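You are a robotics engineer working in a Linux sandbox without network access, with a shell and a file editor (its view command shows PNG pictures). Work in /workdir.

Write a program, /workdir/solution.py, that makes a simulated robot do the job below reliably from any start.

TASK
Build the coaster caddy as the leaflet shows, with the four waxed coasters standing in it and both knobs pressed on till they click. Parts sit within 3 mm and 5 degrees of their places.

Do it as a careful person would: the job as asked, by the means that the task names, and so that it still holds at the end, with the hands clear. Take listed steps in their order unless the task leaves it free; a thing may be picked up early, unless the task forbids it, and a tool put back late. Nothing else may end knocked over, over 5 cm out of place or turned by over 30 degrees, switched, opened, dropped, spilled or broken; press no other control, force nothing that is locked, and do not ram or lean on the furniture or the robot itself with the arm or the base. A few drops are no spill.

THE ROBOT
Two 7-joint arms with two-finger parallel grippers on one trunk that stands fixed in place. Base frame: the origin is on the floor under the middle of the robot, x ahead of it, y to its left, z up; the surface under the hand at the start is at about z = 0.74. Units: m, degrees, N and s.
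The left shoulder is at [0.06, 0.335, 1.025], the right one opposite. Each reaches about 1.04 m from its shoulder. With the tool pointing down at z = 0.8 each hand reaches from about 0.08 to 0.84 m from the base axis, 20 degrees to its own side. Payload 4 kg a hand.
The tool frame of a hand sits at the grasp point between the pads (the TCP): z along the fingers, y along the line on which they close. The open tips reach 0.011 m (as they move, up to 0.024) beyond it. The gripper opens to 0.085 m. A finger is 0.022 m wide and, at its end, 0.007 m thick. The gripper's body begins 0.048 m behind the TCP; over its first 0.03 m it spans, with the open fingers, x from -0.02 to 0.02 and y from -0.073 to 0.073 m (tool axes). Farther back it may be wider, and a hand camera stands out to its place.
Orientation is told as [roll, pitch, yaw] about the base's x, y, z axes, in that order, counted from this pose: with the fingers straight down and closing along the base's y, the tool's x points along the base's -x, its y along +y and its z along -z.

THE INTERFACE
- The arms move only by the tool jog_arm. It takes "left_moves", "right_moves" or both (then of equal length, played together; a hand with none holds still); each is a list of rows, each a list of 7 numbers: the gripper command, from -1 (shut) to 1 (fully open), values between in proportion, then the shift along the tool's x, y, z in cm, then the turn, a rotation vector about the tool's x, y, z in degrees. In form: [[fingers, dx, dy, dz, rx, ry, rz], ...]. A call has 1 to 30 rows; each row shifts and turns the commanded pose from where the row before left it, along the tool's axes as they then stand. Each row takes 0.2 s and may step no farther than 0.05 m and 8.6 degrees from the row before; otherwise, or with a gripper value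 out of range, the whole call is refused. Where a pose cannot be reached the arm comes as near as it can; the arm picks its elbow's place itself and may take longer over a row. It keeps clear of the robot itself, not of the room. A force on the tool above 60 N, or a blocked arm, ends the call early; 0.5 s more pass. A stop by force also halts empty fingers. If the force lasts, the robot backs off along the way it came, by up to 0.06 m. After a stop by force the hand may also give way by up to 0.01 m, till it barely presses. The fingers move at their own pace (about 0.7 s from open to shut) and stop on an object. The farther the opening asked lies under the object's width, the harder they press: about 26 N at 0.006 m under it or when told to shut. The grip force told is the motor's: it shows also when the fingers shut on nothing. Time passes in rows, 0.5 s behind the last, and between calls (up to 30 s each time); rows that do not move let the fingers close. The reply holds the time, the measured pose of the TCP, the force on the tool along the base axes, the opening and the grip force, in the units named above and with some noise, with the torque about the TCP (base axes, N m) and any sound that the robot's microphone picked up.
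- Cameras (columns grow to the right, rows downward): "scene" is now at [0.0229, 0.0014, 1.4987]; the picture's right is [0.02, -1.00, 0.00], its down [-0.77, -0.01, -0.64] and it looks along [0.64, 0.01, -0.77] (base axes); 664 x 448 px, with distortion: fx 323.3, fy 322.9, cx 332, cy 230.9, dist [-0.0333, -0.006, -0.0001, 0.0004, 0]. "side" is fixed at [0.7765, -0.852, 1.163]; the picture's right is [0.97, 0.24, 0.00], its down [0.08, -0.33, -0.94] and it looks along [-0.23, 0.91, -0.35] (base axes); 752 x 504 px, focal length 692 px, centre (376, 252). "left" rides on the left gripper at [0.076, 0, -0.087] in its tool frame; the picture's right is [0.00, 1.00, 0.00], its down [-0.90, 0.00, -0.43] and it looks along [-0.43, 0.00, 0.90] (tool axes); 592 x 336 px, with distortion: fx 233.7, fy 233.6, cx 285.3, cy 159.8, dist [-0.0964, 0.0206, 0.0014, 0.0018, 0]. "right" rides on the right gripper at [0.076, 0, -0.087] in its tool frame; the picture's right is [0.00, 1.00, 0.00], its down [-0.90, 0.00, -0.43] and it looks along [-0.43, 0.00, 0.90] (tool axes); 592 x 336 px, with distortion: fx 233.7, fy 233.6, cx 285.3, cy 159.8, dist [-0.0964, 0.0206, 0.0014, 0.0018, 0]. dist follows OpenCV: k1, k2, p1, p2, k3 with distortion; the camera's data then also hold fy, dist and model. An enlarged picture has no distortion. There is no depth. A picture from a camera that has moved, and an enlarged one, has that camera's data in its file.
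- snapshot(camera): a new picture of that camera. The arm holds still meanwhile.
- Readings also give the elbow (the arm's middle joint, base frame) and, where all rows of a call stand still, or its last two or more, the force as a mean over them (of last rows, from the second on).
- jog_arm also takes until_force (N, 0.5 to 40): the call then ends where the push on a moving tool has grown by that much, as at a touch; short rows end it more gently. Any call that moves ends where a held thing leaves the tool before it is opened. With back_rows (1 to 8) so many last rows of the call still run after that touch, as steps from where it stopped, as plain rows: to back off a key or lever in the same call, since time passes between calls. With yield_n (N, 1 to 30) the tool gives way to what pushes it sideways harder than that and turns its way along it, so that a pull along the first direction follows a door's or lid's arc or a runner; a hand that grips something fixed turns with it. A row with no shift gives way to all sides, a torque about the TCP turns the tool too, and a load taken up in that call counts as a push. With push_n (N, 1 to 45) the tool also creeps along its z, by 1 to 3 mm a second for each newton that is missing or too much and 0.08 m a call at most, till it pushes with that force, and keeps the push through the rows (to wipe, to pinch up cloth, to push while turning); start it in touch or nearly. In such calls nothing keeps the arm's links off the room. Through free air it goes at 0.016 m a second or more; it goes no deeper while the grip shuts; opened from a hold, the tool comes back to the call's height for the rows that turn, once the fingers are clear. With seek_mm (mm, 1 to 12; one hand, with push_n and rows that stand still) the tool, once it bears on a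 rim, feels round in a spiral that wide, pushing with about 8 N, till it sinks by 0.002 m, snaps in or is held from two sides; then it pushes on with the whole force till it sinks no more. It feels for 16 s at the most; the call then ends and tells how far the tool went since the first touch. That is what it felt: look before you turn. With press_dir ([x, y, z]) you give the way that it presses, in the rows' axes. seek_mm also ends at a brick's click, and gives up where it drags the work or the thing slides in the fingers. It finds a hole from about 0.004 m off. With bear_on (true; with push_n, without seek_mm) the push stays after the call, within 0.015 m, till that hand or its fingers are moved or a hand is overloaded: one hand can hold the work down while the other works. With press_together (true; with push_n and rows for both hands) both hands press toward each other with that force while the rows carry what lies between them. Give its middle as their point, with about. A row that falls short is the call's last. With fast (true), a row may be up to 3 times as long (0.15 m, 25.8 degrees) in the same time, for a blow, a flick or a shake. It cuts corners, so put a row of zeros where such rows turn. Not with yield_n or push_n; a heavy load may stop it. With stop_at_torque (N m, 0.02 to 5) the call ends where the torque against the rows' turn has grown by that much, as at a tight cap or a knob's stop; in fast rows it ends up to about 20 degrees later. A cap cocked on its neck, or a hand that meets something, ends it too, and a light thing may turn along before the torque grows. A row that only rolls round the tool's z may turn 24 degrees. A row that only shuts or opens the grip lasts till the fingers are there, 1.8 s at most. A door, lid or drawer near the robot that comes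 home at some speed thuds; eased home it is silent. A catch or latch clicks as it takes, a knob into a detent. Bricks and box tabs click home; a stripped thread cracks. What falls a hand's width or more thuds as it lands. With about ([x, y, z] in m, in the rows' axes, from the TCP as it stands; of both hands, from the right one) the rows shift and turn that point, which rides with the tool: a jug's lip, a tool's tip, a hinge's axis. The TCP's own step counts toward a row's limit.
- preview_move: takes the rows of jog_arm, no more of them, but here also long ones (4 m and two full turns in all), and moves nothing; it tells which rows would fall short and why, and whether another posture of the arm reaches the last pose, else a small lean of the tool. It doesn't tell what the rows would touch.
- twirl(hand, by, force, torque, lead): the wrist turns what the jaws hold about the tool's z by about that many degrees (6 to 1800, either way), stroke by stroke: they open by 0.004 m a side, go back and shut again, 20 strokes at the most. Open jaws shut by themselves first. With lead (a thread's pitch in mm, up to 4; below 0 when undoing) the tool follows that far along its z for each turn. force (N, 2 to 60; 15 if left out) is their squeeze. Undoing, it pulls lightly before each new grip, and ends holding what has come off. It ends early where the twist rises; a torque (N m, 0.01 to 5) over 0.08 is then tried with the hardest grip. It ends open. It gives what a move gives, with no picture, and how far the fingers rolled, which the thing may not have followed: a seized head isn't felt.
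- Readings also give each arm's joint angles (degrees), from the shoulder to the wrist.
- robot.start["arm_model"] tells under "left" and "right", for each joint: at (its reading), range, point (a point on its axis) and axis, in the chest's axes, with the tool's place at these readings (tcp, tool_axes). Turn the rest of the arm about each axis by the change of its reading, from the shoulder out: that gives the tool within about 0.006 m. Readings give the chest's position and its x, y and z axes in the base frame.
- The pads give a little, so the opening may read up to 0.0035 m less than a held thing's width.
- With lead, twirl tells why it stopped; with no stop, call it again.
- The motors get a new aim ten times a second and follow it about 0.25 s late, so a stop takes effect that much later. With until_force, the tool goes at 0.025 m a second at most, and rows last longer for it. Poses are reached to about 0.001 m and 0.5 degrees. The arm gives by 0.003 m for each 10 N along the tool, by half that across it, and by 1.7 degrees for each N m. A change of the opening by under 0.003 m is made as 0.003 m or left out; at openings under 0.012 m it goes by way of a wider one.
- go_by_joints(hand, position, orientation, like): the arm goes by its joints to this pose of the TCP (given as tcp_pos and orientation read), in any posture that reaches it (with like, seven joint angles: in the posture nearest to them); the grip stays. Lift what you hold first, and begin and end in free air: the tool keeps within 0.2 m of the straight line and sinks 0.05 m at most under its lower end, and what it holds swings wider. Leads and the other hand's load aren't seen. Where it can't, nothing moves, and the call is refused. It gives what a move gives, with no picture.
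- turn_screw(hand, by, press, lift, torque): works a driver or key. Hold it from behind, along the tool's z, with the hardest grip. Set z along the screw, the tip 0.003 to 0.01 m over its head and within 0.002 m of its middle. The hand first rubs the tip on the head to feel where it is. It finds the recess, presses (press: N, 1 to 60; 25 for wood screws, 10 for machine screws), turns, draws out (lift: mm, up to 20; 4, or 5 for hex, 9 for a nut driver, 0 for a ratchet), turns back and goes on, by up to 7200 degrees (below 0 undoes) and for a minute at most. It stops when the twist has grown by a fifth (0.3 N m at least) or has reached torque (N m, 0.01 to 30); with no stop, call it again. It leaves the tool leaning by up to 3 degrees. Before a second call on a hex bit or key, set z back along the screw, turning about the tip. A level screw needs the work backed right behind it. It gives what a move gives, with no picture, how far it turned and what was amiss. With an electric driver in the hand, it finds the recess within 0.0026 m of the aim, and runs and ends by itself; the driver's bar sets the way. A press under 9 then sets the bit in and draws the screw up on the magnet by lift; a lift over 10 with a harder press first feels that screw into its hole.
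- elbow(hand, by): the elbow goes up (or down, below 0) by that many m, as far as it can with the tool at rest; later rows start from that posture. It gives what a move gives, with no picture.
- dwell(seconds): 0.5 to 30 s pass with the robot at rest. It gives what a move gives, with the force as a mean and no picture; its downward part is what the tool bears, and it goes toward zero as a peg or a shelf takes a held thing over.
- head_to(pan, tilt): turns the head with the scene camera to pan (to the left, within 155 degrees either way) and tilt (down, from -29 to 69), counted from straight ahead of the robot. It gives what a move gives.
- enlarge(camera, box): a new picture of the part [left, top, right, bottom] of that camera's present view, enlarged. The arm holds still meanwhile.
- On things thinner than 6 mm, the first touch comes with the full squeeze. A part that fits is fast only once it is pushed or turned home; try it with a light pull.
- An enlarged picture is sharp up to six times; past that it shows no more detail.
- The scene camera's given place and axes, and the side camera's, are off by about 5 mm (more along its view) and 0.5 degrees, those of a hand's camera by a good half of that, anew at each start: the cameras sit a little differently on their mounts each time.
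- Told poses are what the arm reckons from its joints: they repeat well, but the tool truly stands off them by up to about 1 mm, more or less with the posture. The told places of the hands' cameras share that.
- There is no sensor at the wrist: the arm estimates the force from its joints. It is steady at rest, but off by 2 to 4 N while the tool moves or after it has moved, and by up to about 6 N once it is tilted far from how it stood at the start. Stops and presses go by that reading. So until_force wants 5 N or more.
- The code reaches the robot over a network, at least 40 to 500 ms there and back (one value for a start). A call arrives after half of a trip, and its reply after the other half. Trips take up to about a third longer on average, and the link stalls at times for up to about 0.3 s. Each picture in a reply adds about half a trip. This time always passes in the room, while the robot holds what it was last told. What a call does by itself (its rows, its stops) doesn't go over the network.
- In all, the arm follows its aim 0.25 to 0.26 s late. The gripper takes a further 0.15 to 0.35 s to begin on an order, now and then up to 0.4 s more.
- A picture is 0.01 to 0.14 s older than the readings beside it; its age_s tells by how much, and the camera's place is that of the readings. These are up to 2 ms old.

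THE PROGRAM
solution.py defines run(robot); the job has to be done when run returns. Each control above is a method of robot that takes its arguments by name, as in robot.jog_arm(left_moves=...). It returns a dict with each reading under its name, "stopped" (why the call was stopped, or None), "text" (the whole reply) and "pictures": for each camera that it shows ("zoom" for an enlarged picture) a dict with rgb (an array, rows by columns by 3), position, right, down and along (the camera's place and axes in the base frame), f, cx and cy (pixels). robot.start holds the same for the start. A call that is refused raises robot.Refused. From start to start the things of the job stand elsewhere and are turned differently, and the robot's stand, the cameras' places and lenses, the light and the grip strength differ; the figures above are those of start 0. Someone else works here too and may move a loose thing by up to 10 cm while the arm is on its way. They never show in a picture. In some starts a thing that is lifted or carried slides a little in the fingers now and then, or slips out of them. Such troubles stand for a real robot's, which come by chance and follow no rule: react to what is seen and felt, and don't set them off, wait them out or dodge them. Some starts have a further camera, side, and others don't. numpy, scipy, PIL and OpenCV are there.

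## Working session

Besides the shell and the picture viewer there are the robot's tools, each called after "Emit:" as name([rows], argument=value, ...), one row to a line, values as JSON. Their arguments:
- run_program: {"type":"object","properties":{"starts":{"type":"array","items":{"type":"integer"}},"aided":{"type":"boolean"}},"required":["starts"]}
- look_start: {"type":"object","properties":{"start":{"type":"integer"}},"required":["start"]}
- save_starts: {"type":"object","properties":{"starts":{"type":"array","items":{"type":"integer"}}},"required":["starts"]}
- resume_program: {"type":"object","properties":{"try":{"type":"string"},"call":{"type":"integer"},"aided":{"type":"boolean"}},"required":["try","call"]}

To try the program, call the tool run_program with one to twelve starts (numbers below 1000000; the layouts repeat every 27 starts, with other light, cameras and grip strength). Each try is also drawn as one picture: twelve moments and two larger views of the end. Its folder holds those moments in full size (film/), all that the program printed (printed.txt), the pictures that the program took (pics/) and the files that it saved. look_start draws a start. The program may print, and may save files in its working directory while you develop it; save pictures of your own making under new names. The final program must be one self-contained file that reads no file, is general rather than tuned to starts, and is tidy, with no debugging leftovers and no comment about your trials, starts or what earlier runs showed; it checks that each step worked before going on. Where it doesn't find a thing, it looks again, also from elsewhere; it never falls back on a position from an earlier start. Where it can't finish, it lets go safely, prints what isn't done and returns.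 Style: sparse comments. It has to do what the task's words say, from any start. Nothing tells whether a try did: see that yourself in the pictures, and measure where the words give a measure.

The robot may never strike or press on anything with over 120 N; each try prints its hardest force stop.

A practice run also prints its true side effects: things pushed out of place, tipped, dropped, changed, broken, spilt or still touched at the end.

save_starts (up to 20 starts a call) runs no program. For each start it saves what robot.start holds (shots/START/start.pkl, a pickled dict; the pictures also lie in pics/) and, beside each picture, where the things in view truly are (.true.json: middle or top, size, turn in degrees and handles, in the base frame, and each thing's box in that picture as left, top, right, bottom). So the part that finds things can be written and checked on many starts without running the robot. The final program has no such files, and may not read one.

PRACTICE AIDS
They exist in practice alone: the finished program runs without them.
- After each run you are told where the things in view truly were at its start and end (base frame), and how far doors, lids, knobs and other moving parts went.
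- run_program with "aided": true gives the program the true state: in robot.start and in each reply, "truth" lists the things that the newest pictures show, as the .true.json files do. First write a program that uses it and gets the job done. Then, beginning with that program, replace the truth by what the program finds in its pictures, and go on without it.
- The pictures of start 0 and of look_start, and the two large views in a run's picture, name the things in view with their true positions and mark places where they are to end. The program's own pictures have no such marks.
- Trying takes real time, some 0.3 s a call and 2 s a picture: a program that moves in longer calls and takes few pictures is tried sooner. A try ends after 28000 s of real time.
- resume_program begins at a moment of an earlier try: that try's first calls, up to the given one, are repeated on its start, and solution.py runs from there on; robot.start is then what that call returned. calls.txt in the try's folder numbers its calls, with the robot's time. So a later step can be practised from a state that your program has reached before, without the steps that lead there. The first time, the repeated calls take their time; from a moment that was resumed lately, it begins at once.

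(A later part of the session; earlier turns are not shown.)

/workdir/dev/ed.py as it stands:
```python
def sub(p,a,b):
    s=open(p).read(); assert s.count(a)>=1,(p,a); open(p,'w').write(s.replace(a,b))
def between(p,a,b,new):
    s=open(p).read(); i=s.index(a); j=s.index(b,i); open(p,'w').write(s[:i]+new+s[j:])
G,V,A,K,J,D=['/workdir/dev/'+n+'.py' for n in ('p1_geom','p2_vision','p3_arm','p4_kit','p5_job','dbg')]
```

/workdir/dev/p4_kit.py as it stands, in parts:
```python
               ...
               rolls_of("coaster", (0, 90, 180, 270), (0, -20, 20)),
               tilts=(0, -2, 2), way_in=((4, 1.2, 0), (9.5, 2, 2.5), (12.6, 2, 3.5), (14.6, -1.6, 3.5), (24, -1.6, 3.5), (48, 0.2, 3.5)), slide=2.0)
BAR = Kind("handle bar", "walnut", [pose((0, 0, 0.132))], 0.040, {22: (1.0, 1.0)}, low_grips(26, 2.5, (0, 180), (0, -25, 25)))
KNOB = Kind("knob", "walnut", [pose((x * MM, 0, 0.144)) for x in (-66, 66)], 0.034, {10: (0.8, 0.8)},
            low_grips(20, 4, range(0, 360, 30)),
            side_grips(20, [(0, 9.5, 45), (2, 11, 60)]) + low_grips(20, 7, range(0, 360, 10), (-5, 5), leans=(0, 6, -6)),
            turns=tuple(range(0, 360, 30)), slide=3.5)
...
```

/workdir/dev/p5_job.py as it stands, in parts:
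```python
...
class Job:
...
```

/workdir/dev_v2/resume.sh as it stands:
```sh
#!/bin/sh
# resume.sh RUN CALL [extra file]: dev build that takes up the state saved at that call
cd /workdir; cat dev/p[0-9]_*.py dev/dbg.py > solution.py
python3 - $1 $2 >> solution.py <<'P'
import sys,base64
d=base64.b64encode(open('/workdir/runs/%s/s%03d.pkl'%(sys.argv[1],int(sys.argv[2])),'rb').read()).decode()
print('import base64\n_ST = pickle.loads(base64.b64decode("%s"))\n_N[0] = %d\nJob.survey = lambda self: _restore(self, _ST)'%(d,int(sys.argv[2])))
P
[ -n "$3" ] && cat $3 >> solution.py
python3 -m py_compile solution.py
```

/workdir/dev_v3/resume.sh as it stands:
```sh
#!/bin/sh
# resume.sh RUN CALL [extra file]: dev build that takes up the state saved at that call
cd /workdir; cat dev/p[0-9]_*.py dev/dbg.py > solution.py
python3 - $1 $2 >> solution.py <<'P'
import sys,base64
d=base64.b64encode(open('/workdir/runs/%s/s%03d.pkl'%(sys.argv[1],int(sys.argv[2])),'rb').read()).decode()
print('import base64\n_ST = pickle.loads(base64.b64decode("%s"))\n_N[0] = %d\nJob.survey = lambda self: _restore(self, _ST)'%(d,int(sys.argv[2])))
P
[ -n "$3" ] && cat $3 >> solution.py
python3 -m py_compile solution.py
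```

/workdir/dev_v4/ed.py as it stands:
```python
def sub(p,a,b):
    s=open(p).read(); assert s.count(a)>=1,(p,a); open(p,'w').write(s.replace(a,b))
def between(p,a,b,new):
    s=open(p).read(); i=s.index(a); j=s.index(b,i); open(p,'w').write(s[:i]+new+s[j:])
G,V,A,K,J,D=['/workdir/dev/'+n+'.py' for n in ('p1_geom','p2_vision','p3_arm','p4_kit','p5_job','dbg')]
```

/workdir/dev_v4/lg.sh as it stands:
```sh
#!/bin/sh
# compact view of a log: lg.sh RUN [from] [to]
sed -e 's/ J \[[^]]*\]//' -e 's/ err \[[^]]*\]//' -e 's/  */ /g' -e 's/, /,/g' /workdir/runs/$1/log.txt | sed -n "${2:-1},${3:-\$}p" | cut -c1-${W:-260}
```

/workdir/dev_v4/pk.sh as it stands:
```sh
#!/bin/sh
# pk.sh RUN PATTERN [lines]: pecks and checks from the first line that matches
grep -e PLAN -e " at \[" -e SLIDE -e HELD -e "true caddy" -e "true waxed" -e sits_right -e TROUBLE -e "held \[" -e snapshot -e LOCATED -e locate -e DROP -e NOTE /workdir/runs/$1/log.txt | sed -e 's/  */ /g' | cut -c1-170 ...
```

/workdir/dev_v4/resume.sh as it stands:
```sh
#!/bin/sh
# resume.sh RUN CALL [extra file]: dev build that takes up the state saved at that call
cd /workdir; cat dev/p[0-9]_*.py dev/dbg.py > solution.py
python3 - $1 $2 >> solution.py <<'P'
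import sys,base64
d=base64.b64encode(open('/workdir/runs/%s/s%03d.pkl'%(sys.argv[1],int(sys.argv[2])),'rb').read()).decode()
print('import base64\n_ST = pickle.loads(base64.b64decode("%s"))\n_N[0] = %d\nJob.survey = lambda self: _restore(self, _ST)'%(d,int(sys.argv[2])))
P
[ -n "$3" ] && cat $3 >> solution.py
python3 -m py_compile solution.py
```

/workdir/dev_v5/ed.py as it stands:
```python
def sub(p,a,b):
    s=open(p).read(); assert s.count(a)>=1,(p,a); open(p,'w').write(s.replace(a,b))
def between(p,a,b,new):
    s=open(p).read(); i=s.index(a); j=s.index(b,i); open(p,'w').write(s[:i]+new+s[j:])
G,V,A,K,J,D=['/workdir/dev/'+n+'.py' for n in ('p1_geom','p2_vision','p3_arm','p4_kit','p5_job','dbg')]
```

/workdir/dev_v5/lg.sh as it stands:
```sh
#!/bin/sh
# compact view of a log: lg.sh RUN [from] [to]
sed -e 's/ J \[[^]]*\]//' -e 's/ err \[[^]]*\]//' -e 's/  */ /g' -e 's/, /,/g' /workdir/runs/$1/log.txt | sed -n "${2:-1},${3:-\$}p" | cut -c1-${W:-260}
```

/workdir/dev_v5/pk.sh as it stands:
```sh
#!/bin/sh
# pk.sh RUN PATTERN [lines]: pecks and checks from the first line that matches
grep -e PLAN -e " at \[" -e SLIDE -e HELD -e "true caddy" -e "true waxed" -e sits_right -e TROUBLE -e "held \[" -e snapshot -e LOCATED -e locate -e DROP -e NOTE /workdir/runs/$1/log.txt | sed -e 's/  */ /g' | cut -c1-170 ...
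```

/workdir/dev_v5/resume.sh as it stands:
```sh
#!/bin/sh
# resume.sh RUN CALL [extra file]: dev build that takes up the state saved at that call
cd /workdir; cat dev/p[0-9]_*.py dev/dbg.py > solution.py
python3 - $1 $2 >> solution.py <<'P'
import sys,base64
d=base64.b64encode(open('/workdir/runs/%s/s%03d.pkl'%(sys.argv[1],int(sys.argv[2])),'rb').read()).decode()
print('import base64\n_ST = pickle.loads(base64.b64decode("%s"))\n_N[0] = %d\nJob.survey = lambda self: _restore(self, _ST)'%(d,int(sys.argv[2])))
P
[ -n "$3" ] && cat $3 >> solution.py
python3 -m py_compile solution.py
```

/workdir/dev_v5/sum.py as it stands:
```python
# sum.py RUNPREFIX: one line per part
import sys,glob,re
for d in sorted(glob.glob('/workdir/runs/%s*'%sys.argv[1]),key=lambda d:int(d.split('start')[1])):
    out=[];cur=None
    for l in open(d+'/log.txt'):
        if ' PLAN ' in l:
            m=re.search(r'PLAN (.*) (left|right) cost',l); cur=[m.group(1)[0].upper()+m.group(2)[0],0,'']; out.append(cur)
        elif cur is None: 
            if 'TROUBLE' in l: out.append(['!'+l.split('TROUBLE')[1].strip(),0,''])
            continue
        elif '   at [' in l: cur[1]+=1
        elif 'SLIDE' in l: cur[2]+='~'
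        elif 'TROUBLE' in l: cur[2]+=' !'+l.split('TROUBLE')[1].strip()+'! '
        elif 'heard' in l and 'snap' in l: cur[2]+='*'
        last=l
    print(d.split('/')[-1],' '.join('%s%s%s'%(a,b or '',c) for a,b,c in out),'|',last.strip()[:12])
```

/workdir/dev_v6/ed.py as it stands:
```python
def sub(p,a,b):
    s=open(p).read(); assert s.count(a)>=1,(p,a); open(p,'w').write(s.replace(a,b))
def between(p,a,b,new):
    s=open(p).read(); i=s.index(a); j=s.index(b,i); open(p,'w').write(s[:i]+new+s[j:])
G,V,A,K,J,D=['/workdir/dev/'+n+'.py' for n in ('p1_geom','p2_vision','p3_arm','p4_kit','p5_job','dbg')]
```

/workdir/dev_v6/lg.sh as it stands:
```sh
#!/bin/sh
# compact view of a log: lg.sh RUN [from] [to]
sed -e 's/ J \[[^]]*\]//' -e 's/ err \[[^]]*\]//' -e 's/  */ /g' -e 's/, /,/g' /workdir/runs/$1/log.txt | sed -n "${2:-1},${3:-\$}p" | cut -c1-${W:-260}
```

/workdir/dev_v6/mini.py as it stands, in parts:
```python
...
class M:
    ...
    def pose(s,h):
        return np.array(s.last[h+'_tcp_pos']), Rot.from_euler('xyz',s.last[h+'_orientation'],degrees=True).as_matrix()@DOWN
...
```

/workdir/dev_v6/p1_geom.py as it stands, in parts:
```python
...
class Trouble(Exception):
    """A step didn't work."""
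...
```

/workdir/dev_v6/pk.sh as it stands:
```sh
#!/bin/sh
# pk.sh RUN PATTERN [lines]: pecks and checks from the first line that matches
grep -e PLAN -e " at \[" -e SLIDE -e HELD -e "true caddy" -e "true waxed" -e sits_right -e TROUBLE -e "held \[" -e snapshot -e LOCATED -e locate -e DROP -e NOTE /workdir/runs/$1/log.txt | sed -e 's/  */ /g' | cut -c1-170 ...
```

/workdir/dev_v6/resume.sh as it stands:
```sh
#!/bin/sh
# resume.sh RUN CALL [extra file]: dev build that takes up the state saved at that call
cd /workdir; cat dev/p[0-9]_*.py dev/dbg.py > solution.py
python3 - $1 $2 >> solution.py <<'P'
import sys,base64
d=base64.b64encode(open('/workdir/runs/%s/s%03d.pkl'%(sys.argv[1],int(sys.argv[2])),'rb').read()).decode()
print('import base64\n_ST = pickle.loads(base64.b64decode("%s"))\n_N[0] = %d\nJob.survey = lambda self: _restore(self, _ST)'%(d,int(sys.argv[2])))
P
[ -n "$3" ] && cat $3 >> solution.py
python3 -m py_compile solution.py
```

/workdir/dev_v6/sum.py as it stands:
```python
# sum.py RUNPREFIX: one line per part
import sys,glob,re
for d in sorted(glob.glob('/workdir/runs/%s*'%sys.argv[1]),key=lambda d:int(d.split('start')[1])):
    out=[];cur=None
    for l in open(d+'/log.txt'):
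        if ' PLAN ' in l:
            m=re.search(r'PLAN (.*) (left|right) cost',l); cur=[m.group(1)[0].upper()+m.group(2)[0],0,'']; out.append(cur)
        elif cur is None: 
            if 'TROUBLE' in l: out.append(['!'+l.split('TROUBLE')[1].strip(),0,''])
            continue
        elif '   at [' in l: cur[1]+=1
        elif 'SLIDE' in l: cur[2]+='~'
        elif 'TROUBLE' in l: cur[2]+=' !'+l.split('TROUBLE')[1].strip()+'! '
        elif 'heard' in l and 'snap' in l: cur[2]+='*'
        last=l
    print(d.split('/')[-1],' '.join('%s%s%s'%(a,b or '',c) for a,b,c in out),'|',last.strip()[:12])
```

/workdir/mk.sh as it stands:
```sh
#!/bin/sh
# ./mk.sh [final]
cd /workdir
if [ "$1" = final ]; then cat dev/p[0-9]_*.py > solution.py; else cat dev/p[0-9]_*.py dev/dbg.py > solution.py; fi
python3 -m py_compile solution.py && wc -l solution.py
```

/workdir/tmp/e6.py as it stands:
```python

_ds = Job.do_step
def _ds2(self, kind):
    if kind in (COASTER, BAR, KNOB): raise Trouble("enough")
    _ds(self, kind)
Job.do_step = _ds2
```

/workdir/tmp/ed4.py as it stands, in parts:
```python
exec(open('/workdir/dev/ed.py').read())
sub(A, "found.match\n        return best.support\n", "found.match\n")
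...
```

```bash
cd /workdir && cat > tmp/e7.py <<'E'

_ds = Job.do_step
def _ds2(self, kind):
    if kind in (BAR, KNOB): raise Trouble("enough")
    _ds(self, kind)
Job.do_step = _ds2
E
dev/resume.sh 042_start73 27 tmp/e6.py
```

```text
(no output)
```

Emit:
resume_program(try="042_start73", call=27, aided=true)

```text
start 73: the program ran to its end; ended at 302 s after 129 calls; force stops 0; side effects: none; picture: runs/044_start73/film.png
truly, at the start (base frame, m): caddy base middle [0.65, 0.012, 0.75], turned -145.0 degrees; waxed coaster middle [0.45, 0.236, 0.792], turned 45.0 degrees; waxed coaster middle [0.482, 0.204, 0.792], turned 45.0 degrees; waxed coaster middle [0.515, 0.171, 0.792], turned 45.0 degrees; waxed coaster middle [0.547, 0.139, 0.792], turned 45.0 degrees; caddy end piece middle [0.783, -0.098, 0.83], turned -45.0 degrees; caddy rail middle [0.394, 0.052, 0.751], turned -59.0 degrees; caddy end piece middle [0.829, -0.143, 0.83], turned -45.0 degrees; caddy rail middle [0.443, 0.114, 0.751], turned -30.0 degrees; caddy handle bar middle [0.586, -0.137, 0.746], turned -27.0 degrees; caddy knob middle [0.843, -0.255, 0.751], turned 95.0 degrees; caddy knob middle [0.711, -0.214, 0.751], turned -78.0 degrees
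truly, at the end (base frame, m): caddy base middle [0.653, 0.014, 0.75], turned -146.0 degrees; waxed coaster middle [0.45, 0.236, 0.792], turned 45.0 degrees; waxed coaster middle [0.482, 0.204, 0.792], turned 45.0 degrees; waxed coaster middle [0.515, 0.171, 0.792], turned 45.0 degrees; waxed coaster middle [0.547, 0.139, 0.792], turned 45.0 degrees; caddy end piece middle [0.598, -0.023, 0.831], turned 33.0 degrees; caddy rail middle [0.623, 0.06, 0.787], turned 33.0 degrees; caddy end piece middle [0.708, 0.05, 0.831], turned 34.0 degrees; caddy rail middle [0.684, -0.032, 0.787], turned 34.0 degrees; caddy handle bar middle [0.586, -0.137, 0.746], turned -27.0 degrees; caddy knob middle [0.843, -0.255, 0.751], turned 95.0 degrees; caddy knob middle [0.711, -0.214, 0.751], turned -78.0 degrees
Stopped: enough. Not fitted: 4 x coaster, 1 x handle bar, 2 x knob
```

```bash
cd /workdir && python3 dev/sum.py 044; W=190 dev/lg.sh 044_start73 1 45 | grep -v check_part; dev/resume.sh 042_start14 200 tmp/e7.py
```

```text
044_start73 El11 Rl3 Rr2 !enough!  | 309 end
 62 STATE at call 27
 64 #28 preview every row is in reach
 65 #29 t56 r 1 [0.5958,-0.0268,0.9566] [0.1,22.1,-55.6] F [2.3,0.6,0.1] w 0.05 
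 70 #30 t63 r 25 [0.1321,-0.7495,1.0822] [-0.2,-0.1,-129.8] F [-0.7,1.0,0.3] w 0.0852 
 71 #31 preview every row is in reach
 71 PLAN end piece Grip left cost 3.96 part (827.7 -142.0 760.0 | [ 0. 0. 45.]) grip (0.0 19.8 134.0 | [-0. 45. 90.]) rock 0 seat (66.0 0.0 0.0 | [ 0. 0. 90.]) 0
 71 #32 preview every row is in reach
 72 #33 t64 l 1 [0.1298,0.7502,1.0798] [-0.1,0.1,129.9] F [-0.6,-0.7,2.2] w 0.0852 
 78 #34 t71 l 27 [0.6881,0.0334,0.9698] [-0.9,36.6,133.5] F [0.6,-0.1,-1.0] w 0.0852 
 80 #35 t73 l 6 [0.8134,-0.1287,0.9558] [0.0,44.8,134.7] F [0.8,-1.2,-1.0] w 0.0852 
 82 #37 snapshot left
 84 #38 t76 l 4 [0.8152,-0.1302,0.9571] [0.0,45.0,135.3] F [0.5,0.9,-1.7] w 0.0464 
 88 #39 t79 l 13 {'until_force': 10} [0.8151,-0.1293,0.8938] [0.0,45.0,134.7] F [0.2,-1.3,-1.3] w 0.0464 
 90 #40 t82 l 2 [0.815,-0.1293,0.8937] [0.0,45.0,134.7] F [0.1,-1.4,-1.1] w 0.03 
 93 #42 snapshot left
 101 #43 t89 l 27 [0.6881,0.0374,0.9248] [0.2,45.3,-145.1] F [1.2,-2.7,-0.2] w 0.03 
 103 #44 t90 l 1 {'until_force': 9} [0.6878,0.0378,0.9233] [0.2,45.3,-145.2] F [0.5,-2.7,0.2] w 0.03 
 105 #46 snapshot left
 105 held [ 1 ] weight 1.99
 105 fit sight sup 0.66 m 0.48 n 90 chg [-0. 0.09 -0. 0.12 -0. -0.1 ] (687.9 37.8 923.2 | [179.8 -45.3 34.9])
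 105 fit check_base sup 0.84 m 0.64 n 153 chg [ 2.6 0.5 -0.98 0.02 -0.05 0.01] (652.6 12.0 759.0 | [ 0. -0. 0.])
 105 HELD true-believed [-0.7 0.9 -2.6] tilt 0 rel [-2.2 -1.2 -2.6]
 108 #47 t94 l 9 {'until_force': 7} [0.6902,0.0382,0.9095] [0.2,45.3,-145.2] F [2.2,-2.0,-0.6] w 0.03 
 108 at [-0.07 -0.15] h 15.9
 111 #48 t96 l 19 {'until_force': 7} [0.6904,0.0382,0.9091] [0.3,45.3,-145.1] F [2.2,-1.7,0.7] w 0.03 STOP stopped in row 9 (left hand): F
 111 at [-0.34 -0.32] h 15.5
 114 #49 t98 l 5 {'until_force': 7} [0.6889,0.0376,0.909] [0.2,45.3,-145.2] F [1.1,-3.4,-0.2] w 0.03 
 114 at [0.17 1.26] h 15.4
 117 #50 t100 l 17 {'until_force': 7} [0.6902,0.0375,0.9092] [0.2,45.3,-145.2] F [1.3,-2.9,0.3] w 0.03 STOP stopped in row 9 (left hand): F
 117 at [-0.65 0.24] h 15.6
 118 #51 t102 l 5 {'until_force': 7} [0.6892,0.039,0.9086] [0.1,45.3,-145.2] F [0.9,-2.9,-0.2] w 0.03 
 118 at [1.34 0.22] h 15.0
 122 #52 t104 l 16 {'until_force': 7} [0.6894,0.0388,0.9075] [0.0,45.2,-145.4] F [1.6,-2.6,0.5] w 0.03 STOP stopped in row 9 (left hand): F
 122 at [1.18 0.4 ] h 13.9
 125 #53 t107 l 17 {'until_force': 7} [0.6912,0.0385,0.909] [0.1,45.4,-145.2] F [2.2,-1.9,1.4] w 0.03 STOP stopped in row 10 (left hand): F
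 125 at [-0.2 -1.38] h 15.4
 127 #54 t108 l 6 {'until_force': 7} [0.6895,0.037,0.9095] [-0.3,44.9,-145.6] F [1.3,-1.6,-1.1] w 0.03 
 127 at [0.14 2.04] h 15.8
 131 #55 t111 l 19 {'until_force': 7} [0.6897,0.0375,0.9093] [-0.2,45.0,-145.5] F [1.7,-1.9,0.2] w 0.03 STOP stopped in row 9 (left hand): F
 131 at [0.29 1.36] h 15.6
 133 #56 t113 l 6 {'until_force': 7} [0.691,0.0389,0.909] [-0.3,44.9,-145.6] F [-0.1,-2.9,-0.3] w 0.03 
```

Emit:
resume_program(try="042_start14", call=200, aided=true)

```text
start 14: the program ran to its end; ended at 527 s after 48 calls; force stops 0; side effects: none; picture: runs/045_start14/film.png
truly, at the start (base frame, m): caddy base middle [0.627, -0.101, 0.75], turned -100.0 degrees; waxed coaster middle [0.635, 0.199, 0.792], turned 0.0 degrees; waxed coaster middle [0.635, 0.153, 0.792], turned 0.0 degrees; waxed coaster middle [0.635, 0.107, 0.792], turned 0.0 degrees; waxed coaster middle [0.635, 0.061, 0.792], turned 0.0 degrees; caddy end piece middle [0.635, -0.273, 0.83], turned -90.0 degrees; caddy rail middle [0.456, 0.126, 0.751], turned -85.0 degrees; caddy end piece middle [0.635, -0.337, 0.83], turned -90.0 degrees; caddy rail middle [0.535, 0.096, 0.751], turned -93.0 degrees; caddy handle bar middle [0.494, -0.154, 0.746], turned 100.0 degrees; caddy knob middle [0.749, -0.363, 0.751], turned -60.0 degrees; caddy knob middle [0.531, -0.272, 0.751], turned -50.0 degrees; red hose plug middle [0.595, -0.478, 0.747], turned -90.0 degrees; coaster caddy leaflet middle [0.845, -0.071, 0.873], turned -88.0 degrees; red hose plug middle [0.595, -0.532, 0.747], turned -90.0 degrees; red trainer hose middle [0.503, -0.543, 0.744]
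truly, at the end (base frame, m): caddy base middle [0.623, -0.098, 0.75], turned -99.0 degrees; waxed coaster middle [0.617, -0.136, 0.793], turned -8.0 degrees; waxed coaster middle [0.621, -0.112, 0.793], turned -8.0 degrees; waxed coaster middle [0.626, -0.086, 0.793], turned -8.0 degrees; waxed coaster middle [0.63, -0.06, 0.793], turned -9.0 degrees; caddy end piece middle [0.633, -0.033, 0.831], turned -99.0 degrees; caddy rail middle [0.568, -0.091, 0.787], turned -98.0 degrees; caddy end piece middle [0.614, -0.164, 0.831], turned -99.0 degrees; caddy rail middle [0.678, -0.106, 0.787], turned -98.0 degrees; caddy handle bar middle [0.494, -0.154, 0.746], turned 100.0 degrees; caddy knob middle [0.749, -0.363, 0.751], turned -60.0 degrees; caddy knob middle [0.531, -0.272, 0.751], turned -50.0 degrees
Stopped: enough. Not fitted: 1 x handle bar, 2 x knob
```

```bash
cd /workdir && dev/pk.sh 045_start14 "PLAN" 22; dev/resume.sh 042_start25 198 tmp/e7.py
```

```text
 466 PLAN coaster Grip left cost 4.34 part (634.5 199.6 745.0 | [0. 0. 0.1]) grip (-43.2 0.0 102.6 | [ 0. -20. 0.]) rock 0 seat (-39.0 0.0 -14.0 | [ 0. 0. -90.]) 2
 477 #209 snapshot left
 488 #214 snapshot left
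 504 #218 snapshot left
 504 held [ 1 ] weight 3.13
 504 HELD true-believed [-1.8 0.7 -0.4] tilt 92 rel [-0.8 1.2 -0.5]
 517 #222 snapshot left
 517 held [ 1 ] weight 3.13
 517 HELD true-believed [-1.4 -0. 0.3] tilt 92 rel [-0.4 0.2 0.2]
[0.53 0.11] h 58.0 [-0.28 0.26] h 19.5 [-0.86 -0.47] h 14.6 [-0.8 -0.57] h 12.5 [-1.51 0.52] h 14.0 [0.31 0.47] h 15.1 [0.54 0.08] h 13.1 [-0.3 1.3] h 15.7 [-0.38 1.1 ] h 15.7 [-0.38 0.86] h 15.4 [-1.15 -0.07] h 13.5 [-3.84 0.78] h 14.7 [-1.18 1.13] h 12.7 [1.76 -0.53] h -0.3 
 577 #241 snapshot left
 577 fit sits_right sup 1.00 m 0.88 n 77 chg [-0.06 0.26 -0.19 -0.29 -0.36 -0.31] (618.5 -137.2 745.8 | [-0.3 -0.4 -8.4])
 577 fit sits_right sup 1.00 m 0.87 n 8 chg [ 0.02 0. 0.03 0. -0.02 -0. ] (618.6 -137.3 745.8 | [-0.3 -0.4 -8.4])
 577 true caddy base [ 0.7 1.2 -10. ] yaw 179.1 tilt 0
 577 true waxed coaster [-37.7 1.8 33. ] yaw -89.9 tilt 90
 577 true waxed coaster [-13.4 1.2 33. ] yaw -89.9 tilt 90
 577 true waxed coaster [13. -0.1 33. ] yaw -89.9 tilt 90
 577 true waxed coaster [39.3 -0.4 33. ] yaw -90.9 tilt 90
 577 true caddy end piece [66.5 0.4 71. ] yaw 179.1 tilt 0
 577 true caddy rail [-0.1 56.6 27. ] yaw -179.9 tilt 0
 577 true caddy end piece [-65.9 0.8 71. ] yaw 179.1 tilt 0
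 577 true caddy rail [ 0.6 -54.4 27. ] yaw -179.9 tilt 0
```

Emit:
resume_program(try="042_start25", call=198, aided=true)

```text
start 25: the program ran to its end; ended at 420 s after 31 calls; force stops 0; side effects: none; picture: runs/046_start25/film.png
truly, at the start (base frame, m): caddy base middle [0.53, -0.133, 0.75], turned -84.0 degrees; waxed coaster middle [0.535, 0.199, 0.792], turned 0.0 degrees; waxed coaster middle [0.535, 0.153, 0.792], turned 0.0 degrees; waxed coaster middle [0.535, 0.107, 0.792], turned 0.0 degrees; waxed coaster middle [0.535, 0.061, 0.792], turned 0.0 degrees; caddy end piece middle [0.535, -0.273, 0.83], turned -90.0 degrees; caddy rail middle [0.365, 0.119, 0.751], turned -74.0 degrees; caddy end piece middle [0.535, -0.337, 0.83], turned -90.0 degrees; caddy rail middle [0.441, 0.136, 0.751], turned -93.0 degrees; caddy handle bar middle [0.376, -0.068, 0.746], turned -82.0 degrees; caddy knob middle [0.427, -0.276, 0.751], turned -114.0 degrees; caddy knob middle [0.397, -0.214, 0.751], turned 57.0 degrees; coaster caddy leaflet middle [0.726, -0.051, 0.873], turned -92.0 degrees; red hose plug middle [0.495, -0.478, 0.747], turned -90.0 degrees; red hose plug middle [0.495, -0.532, 0.747], turned -90.0 degrees; red trainer hose middle [0.403, -0.543, 0.744]
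truly, at the end (base frame, m): caddy base middle [0.521, -0.135, 0.75], turned -85.0 degrees; waxed coaster middle [0.524, -0.174, 0.793], turned 6.0 degrees; waxed coaster middle [0.522, -0.148, 0.793], turned 6.0 degrees; waxed coaster middle [0.52, -0.122, 0.793], turned 6.0 degrees; waxed coaster middle [0.518, -0.096, 0.793], turned 5.0 degrees; caddy end piece middle [0.514, -0.069, 0.831], turned -84.0 degrees; caddy rail middle [0.466, -0.14, 0.787], turned -84.0 degrees; caddy end piece middle [0.527, -0.201, 0.831], turned -84.0 degrees; caddy rail middle [0.576, -0.129, 0.787], turned -84.0 degrees; caddy handle bar middle [0.376, -0.068, 0.746], turned -82.0 degrees; caddy knob middle [0.427, -0.276, 0.751], turned -114.0 degrees; caddy knob middle [0.397, -0.214, 0.751], turned 57.0 degrees; green trainer hose middle [0.403, -0.655, 0.744]
Stopped: enough. Not fitted: 1 x handle bar, 2 x knob
```

```bash
cd /workdir && dev/pk.sh 046_start25 "PLAN" 12; W=190 dev/lg.sh 045_start14 | sed -e "s/{'until_force': 7}//" -e 's/stopped in row//' | sed -n '/#222/,/#241/p'
```

```text
 410 PLAN coaster Grip right cost 4.45 part (534.9 198.6 745.0 | [ 0. 0. -0.1]) grip (-43.2 0.0 102.6 | [ 0. -20. 0.]) rock 0 seat (-39.0 0.0 -14.0 | [ 0. 0. -90.]) 2
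 417 #204 snapshot right
 426 #209 snapshot right
 443 #214 snapshot right
 443 held [ 1 ] weight 3.35
 443 HELD true-believed [-1.7 -0.1 -0.5] tilt 92 rel [-0.6 0. -0.6]
[0.4 -0.26] h 57.4 [0.31 0.77] h 19.4 [-0.04 -0.5 ] h 14.1 [0.06 0.47] h 0.4 
 467 #223 snapshot right
 467 fit sits_right sup 0.99 m 0.87 n 77 chg [-0.03 -0.09 -0.07 -0.29 -0.29 0.08] (525.5 -174.0 745.9 | [-0.3 -0.3 5.7])
 467 fit sits_right sup 1.00 m 0.87 n 8 chg [ 0.01 0. 0.03 -0. -0.03 0. ] (525.5 -174.0 746.0 | [-0.3 -0.3 5.7])
 467 true caddy base [ 0.2 0.6 -10. ] yaw 179.4 tilt 0
 467 true waxed coaster [-38.9 1.5 33. ] yaw -89.6 tilt 90
 517 #222 snapshot left
 517 held [ 1 ] weight 3.13
 517 fit sight sup 1.00 m 0.86 n 87 chg [-0. -0.12 -0. -0.05 -0. -0.01] (568.8 -132.7 916.4 | [177.8 23.4 170.8])
 517 fit check_base sup 0.88 m 0.71 n 768 chg [-0.09 -0.32 0.52 0.14 -0.2 -0.06] (623.0 -97.9 760.5 | [ 0.1 -0.2 -0.1])
 517 HELD true-believed [-1.4 -0. 0.3] tilt 92 rel [-0.4 0.2 0.2]
 519 #223 t470 l 7  [0.5688,-0.1331,0.904] [2.2,-23.4,-9.2] F [1.7,0.9,-0.2] w 0.0147 
 519 at [0.53 0.11] h 58.0
 523 #224 t475 l 17  [0.5698,-0.1331,0.8655] [2.2,-23.4,-9.2] F [1.1,-1.2,2.6] w 0.0147 
 523 at [-0.28 0.26] h 19.5
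 525 #225 t477 l 8  [0.5689,-0.1337,0.8605] [2.2,-23.5,-9.2] F [1.3,-2.2,0.9] w 0.0147 
 525 at [-0.86 -0.47] h 14.6
 530 #226 t480 l 18  [0.568,-0.1338,0.8597] [2.3,-22.0,-9.3] F [1.5,-0.3,4.0] w 0.0147 STOP  10 (left hand): F
 530 at [-0.8 -0.57] h 12.5
 535 #227 t483 l 20  [0.5703,-0.1323,0.8613] [2.0,-21.9,-9.5] F [1.2,0.2,2.0] w 0.0147 STOP  11 (left hand): F
 535 at [-1.51 0.52] h 14.0
 539 #228 t485 l 7  [0.5708,-0.1326,0.8613] [2.1,-23.2,-9.5] F [2.2,-0.7,3.4] w 0.0147 
 539 at [0.31 0.47] h 15.1
 543 #229 t488 l 19  [0.5707,-0.1327,0.8604] [1.9,-21.8,-9.4] F [1.3,-0.5,2.7] w 0.0147 STOP  10 (left hand): F
 543 at [0.54 0.08] h 13.1
 546 #230 t490 l 6  [0.57,-0.1316,0.8617] [2.0,-23.4,-9.3] F [2.2,0.3,3.3] w 0.0147 
 546 at [-0.3 1.3] h 15.7
 549 #231 t492 l 5  [0.5699,-0.1317,0.8617] [2.0,-23.4,-9.4] F [1.5,-0.5,3.3] w 0.0147 
 549 at [-0.38 1.1 ] h 15.7
 552 #232 t494 l 5  [0.5702,-0.132,0.8616] [2.0,-23.2,-9.4] F [1.1,-0.9,3.3] w 0.0147 
 552 at [-0.38 0.86] h 15.4
 555 #233 t497 l 19  [0.568,-0.1325,0.86] [1.9,-22.8,-9.3] F [3.3,-2.4,3.4] w 0.0147 STOP  9 (left hand): F
 555 at [-1.15 -0.07] h 13.5
 557 #234 t499 l 6  [0.5684,-0.1314,0.8617] [1.7,-22.3,-9.2] F [0.0,-2.9,7.4] w 0.0147 
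 557 at [-3.84 0.78] h 14.7
 562 #235 t502 l 18  [0.5726,-0.1317,0.8618] [1.8,-19.5,-9.5] F [-0.5,-0.8,2.5] w 0.0147 STOP  12 (left hand): F
 562 at [-1.18 1.13] h 12.7
 569 #236 t507 l 22  [0.576,-0.1343,0.8489] [2.0,-19.4,-9.5] F [-0.8,-2.5,2.9] w 0.0147 STOP  20 (left hand): F
 569 at [ 1.76 -0.53] h -0.3
 571 #237 t509 l 2 [0.5747,-0.1342,0.8488] [2.0,-19.4,-9.5] F [-1.0,-2.0,3.1] w 0.0199 
 574 #238 t512 l 9 [0.5756,-0.1361,0.9184] [2.0,-19.4,-9.5] F [0.7,-2.3,1.4] w 0.0199 
 575 #239 t513 l 2 [0.5757,-0.1363,0.9186] [2.0,-19.4,-9.5] F [0.5,-2.3,1.4] w 0.05 
 577 #241 snapshot left
```

```bash
cd /workdir && python3 - <<'E'
exec(open('/workdir/dev/ed.py').read())
sub(K,'''(4, 1.2, 0), (9.5, 2, 2.5), (12.6, 2, 3.5), (14.6, -1.6, 3.5)''','''(4, 1, 0), (9.5, 1.6, 3), (12.6, 1.6, 3.5), (14.6, -1.6, 3.5)''')
E
./mk.sh
```

```text
2218 solution.py
```

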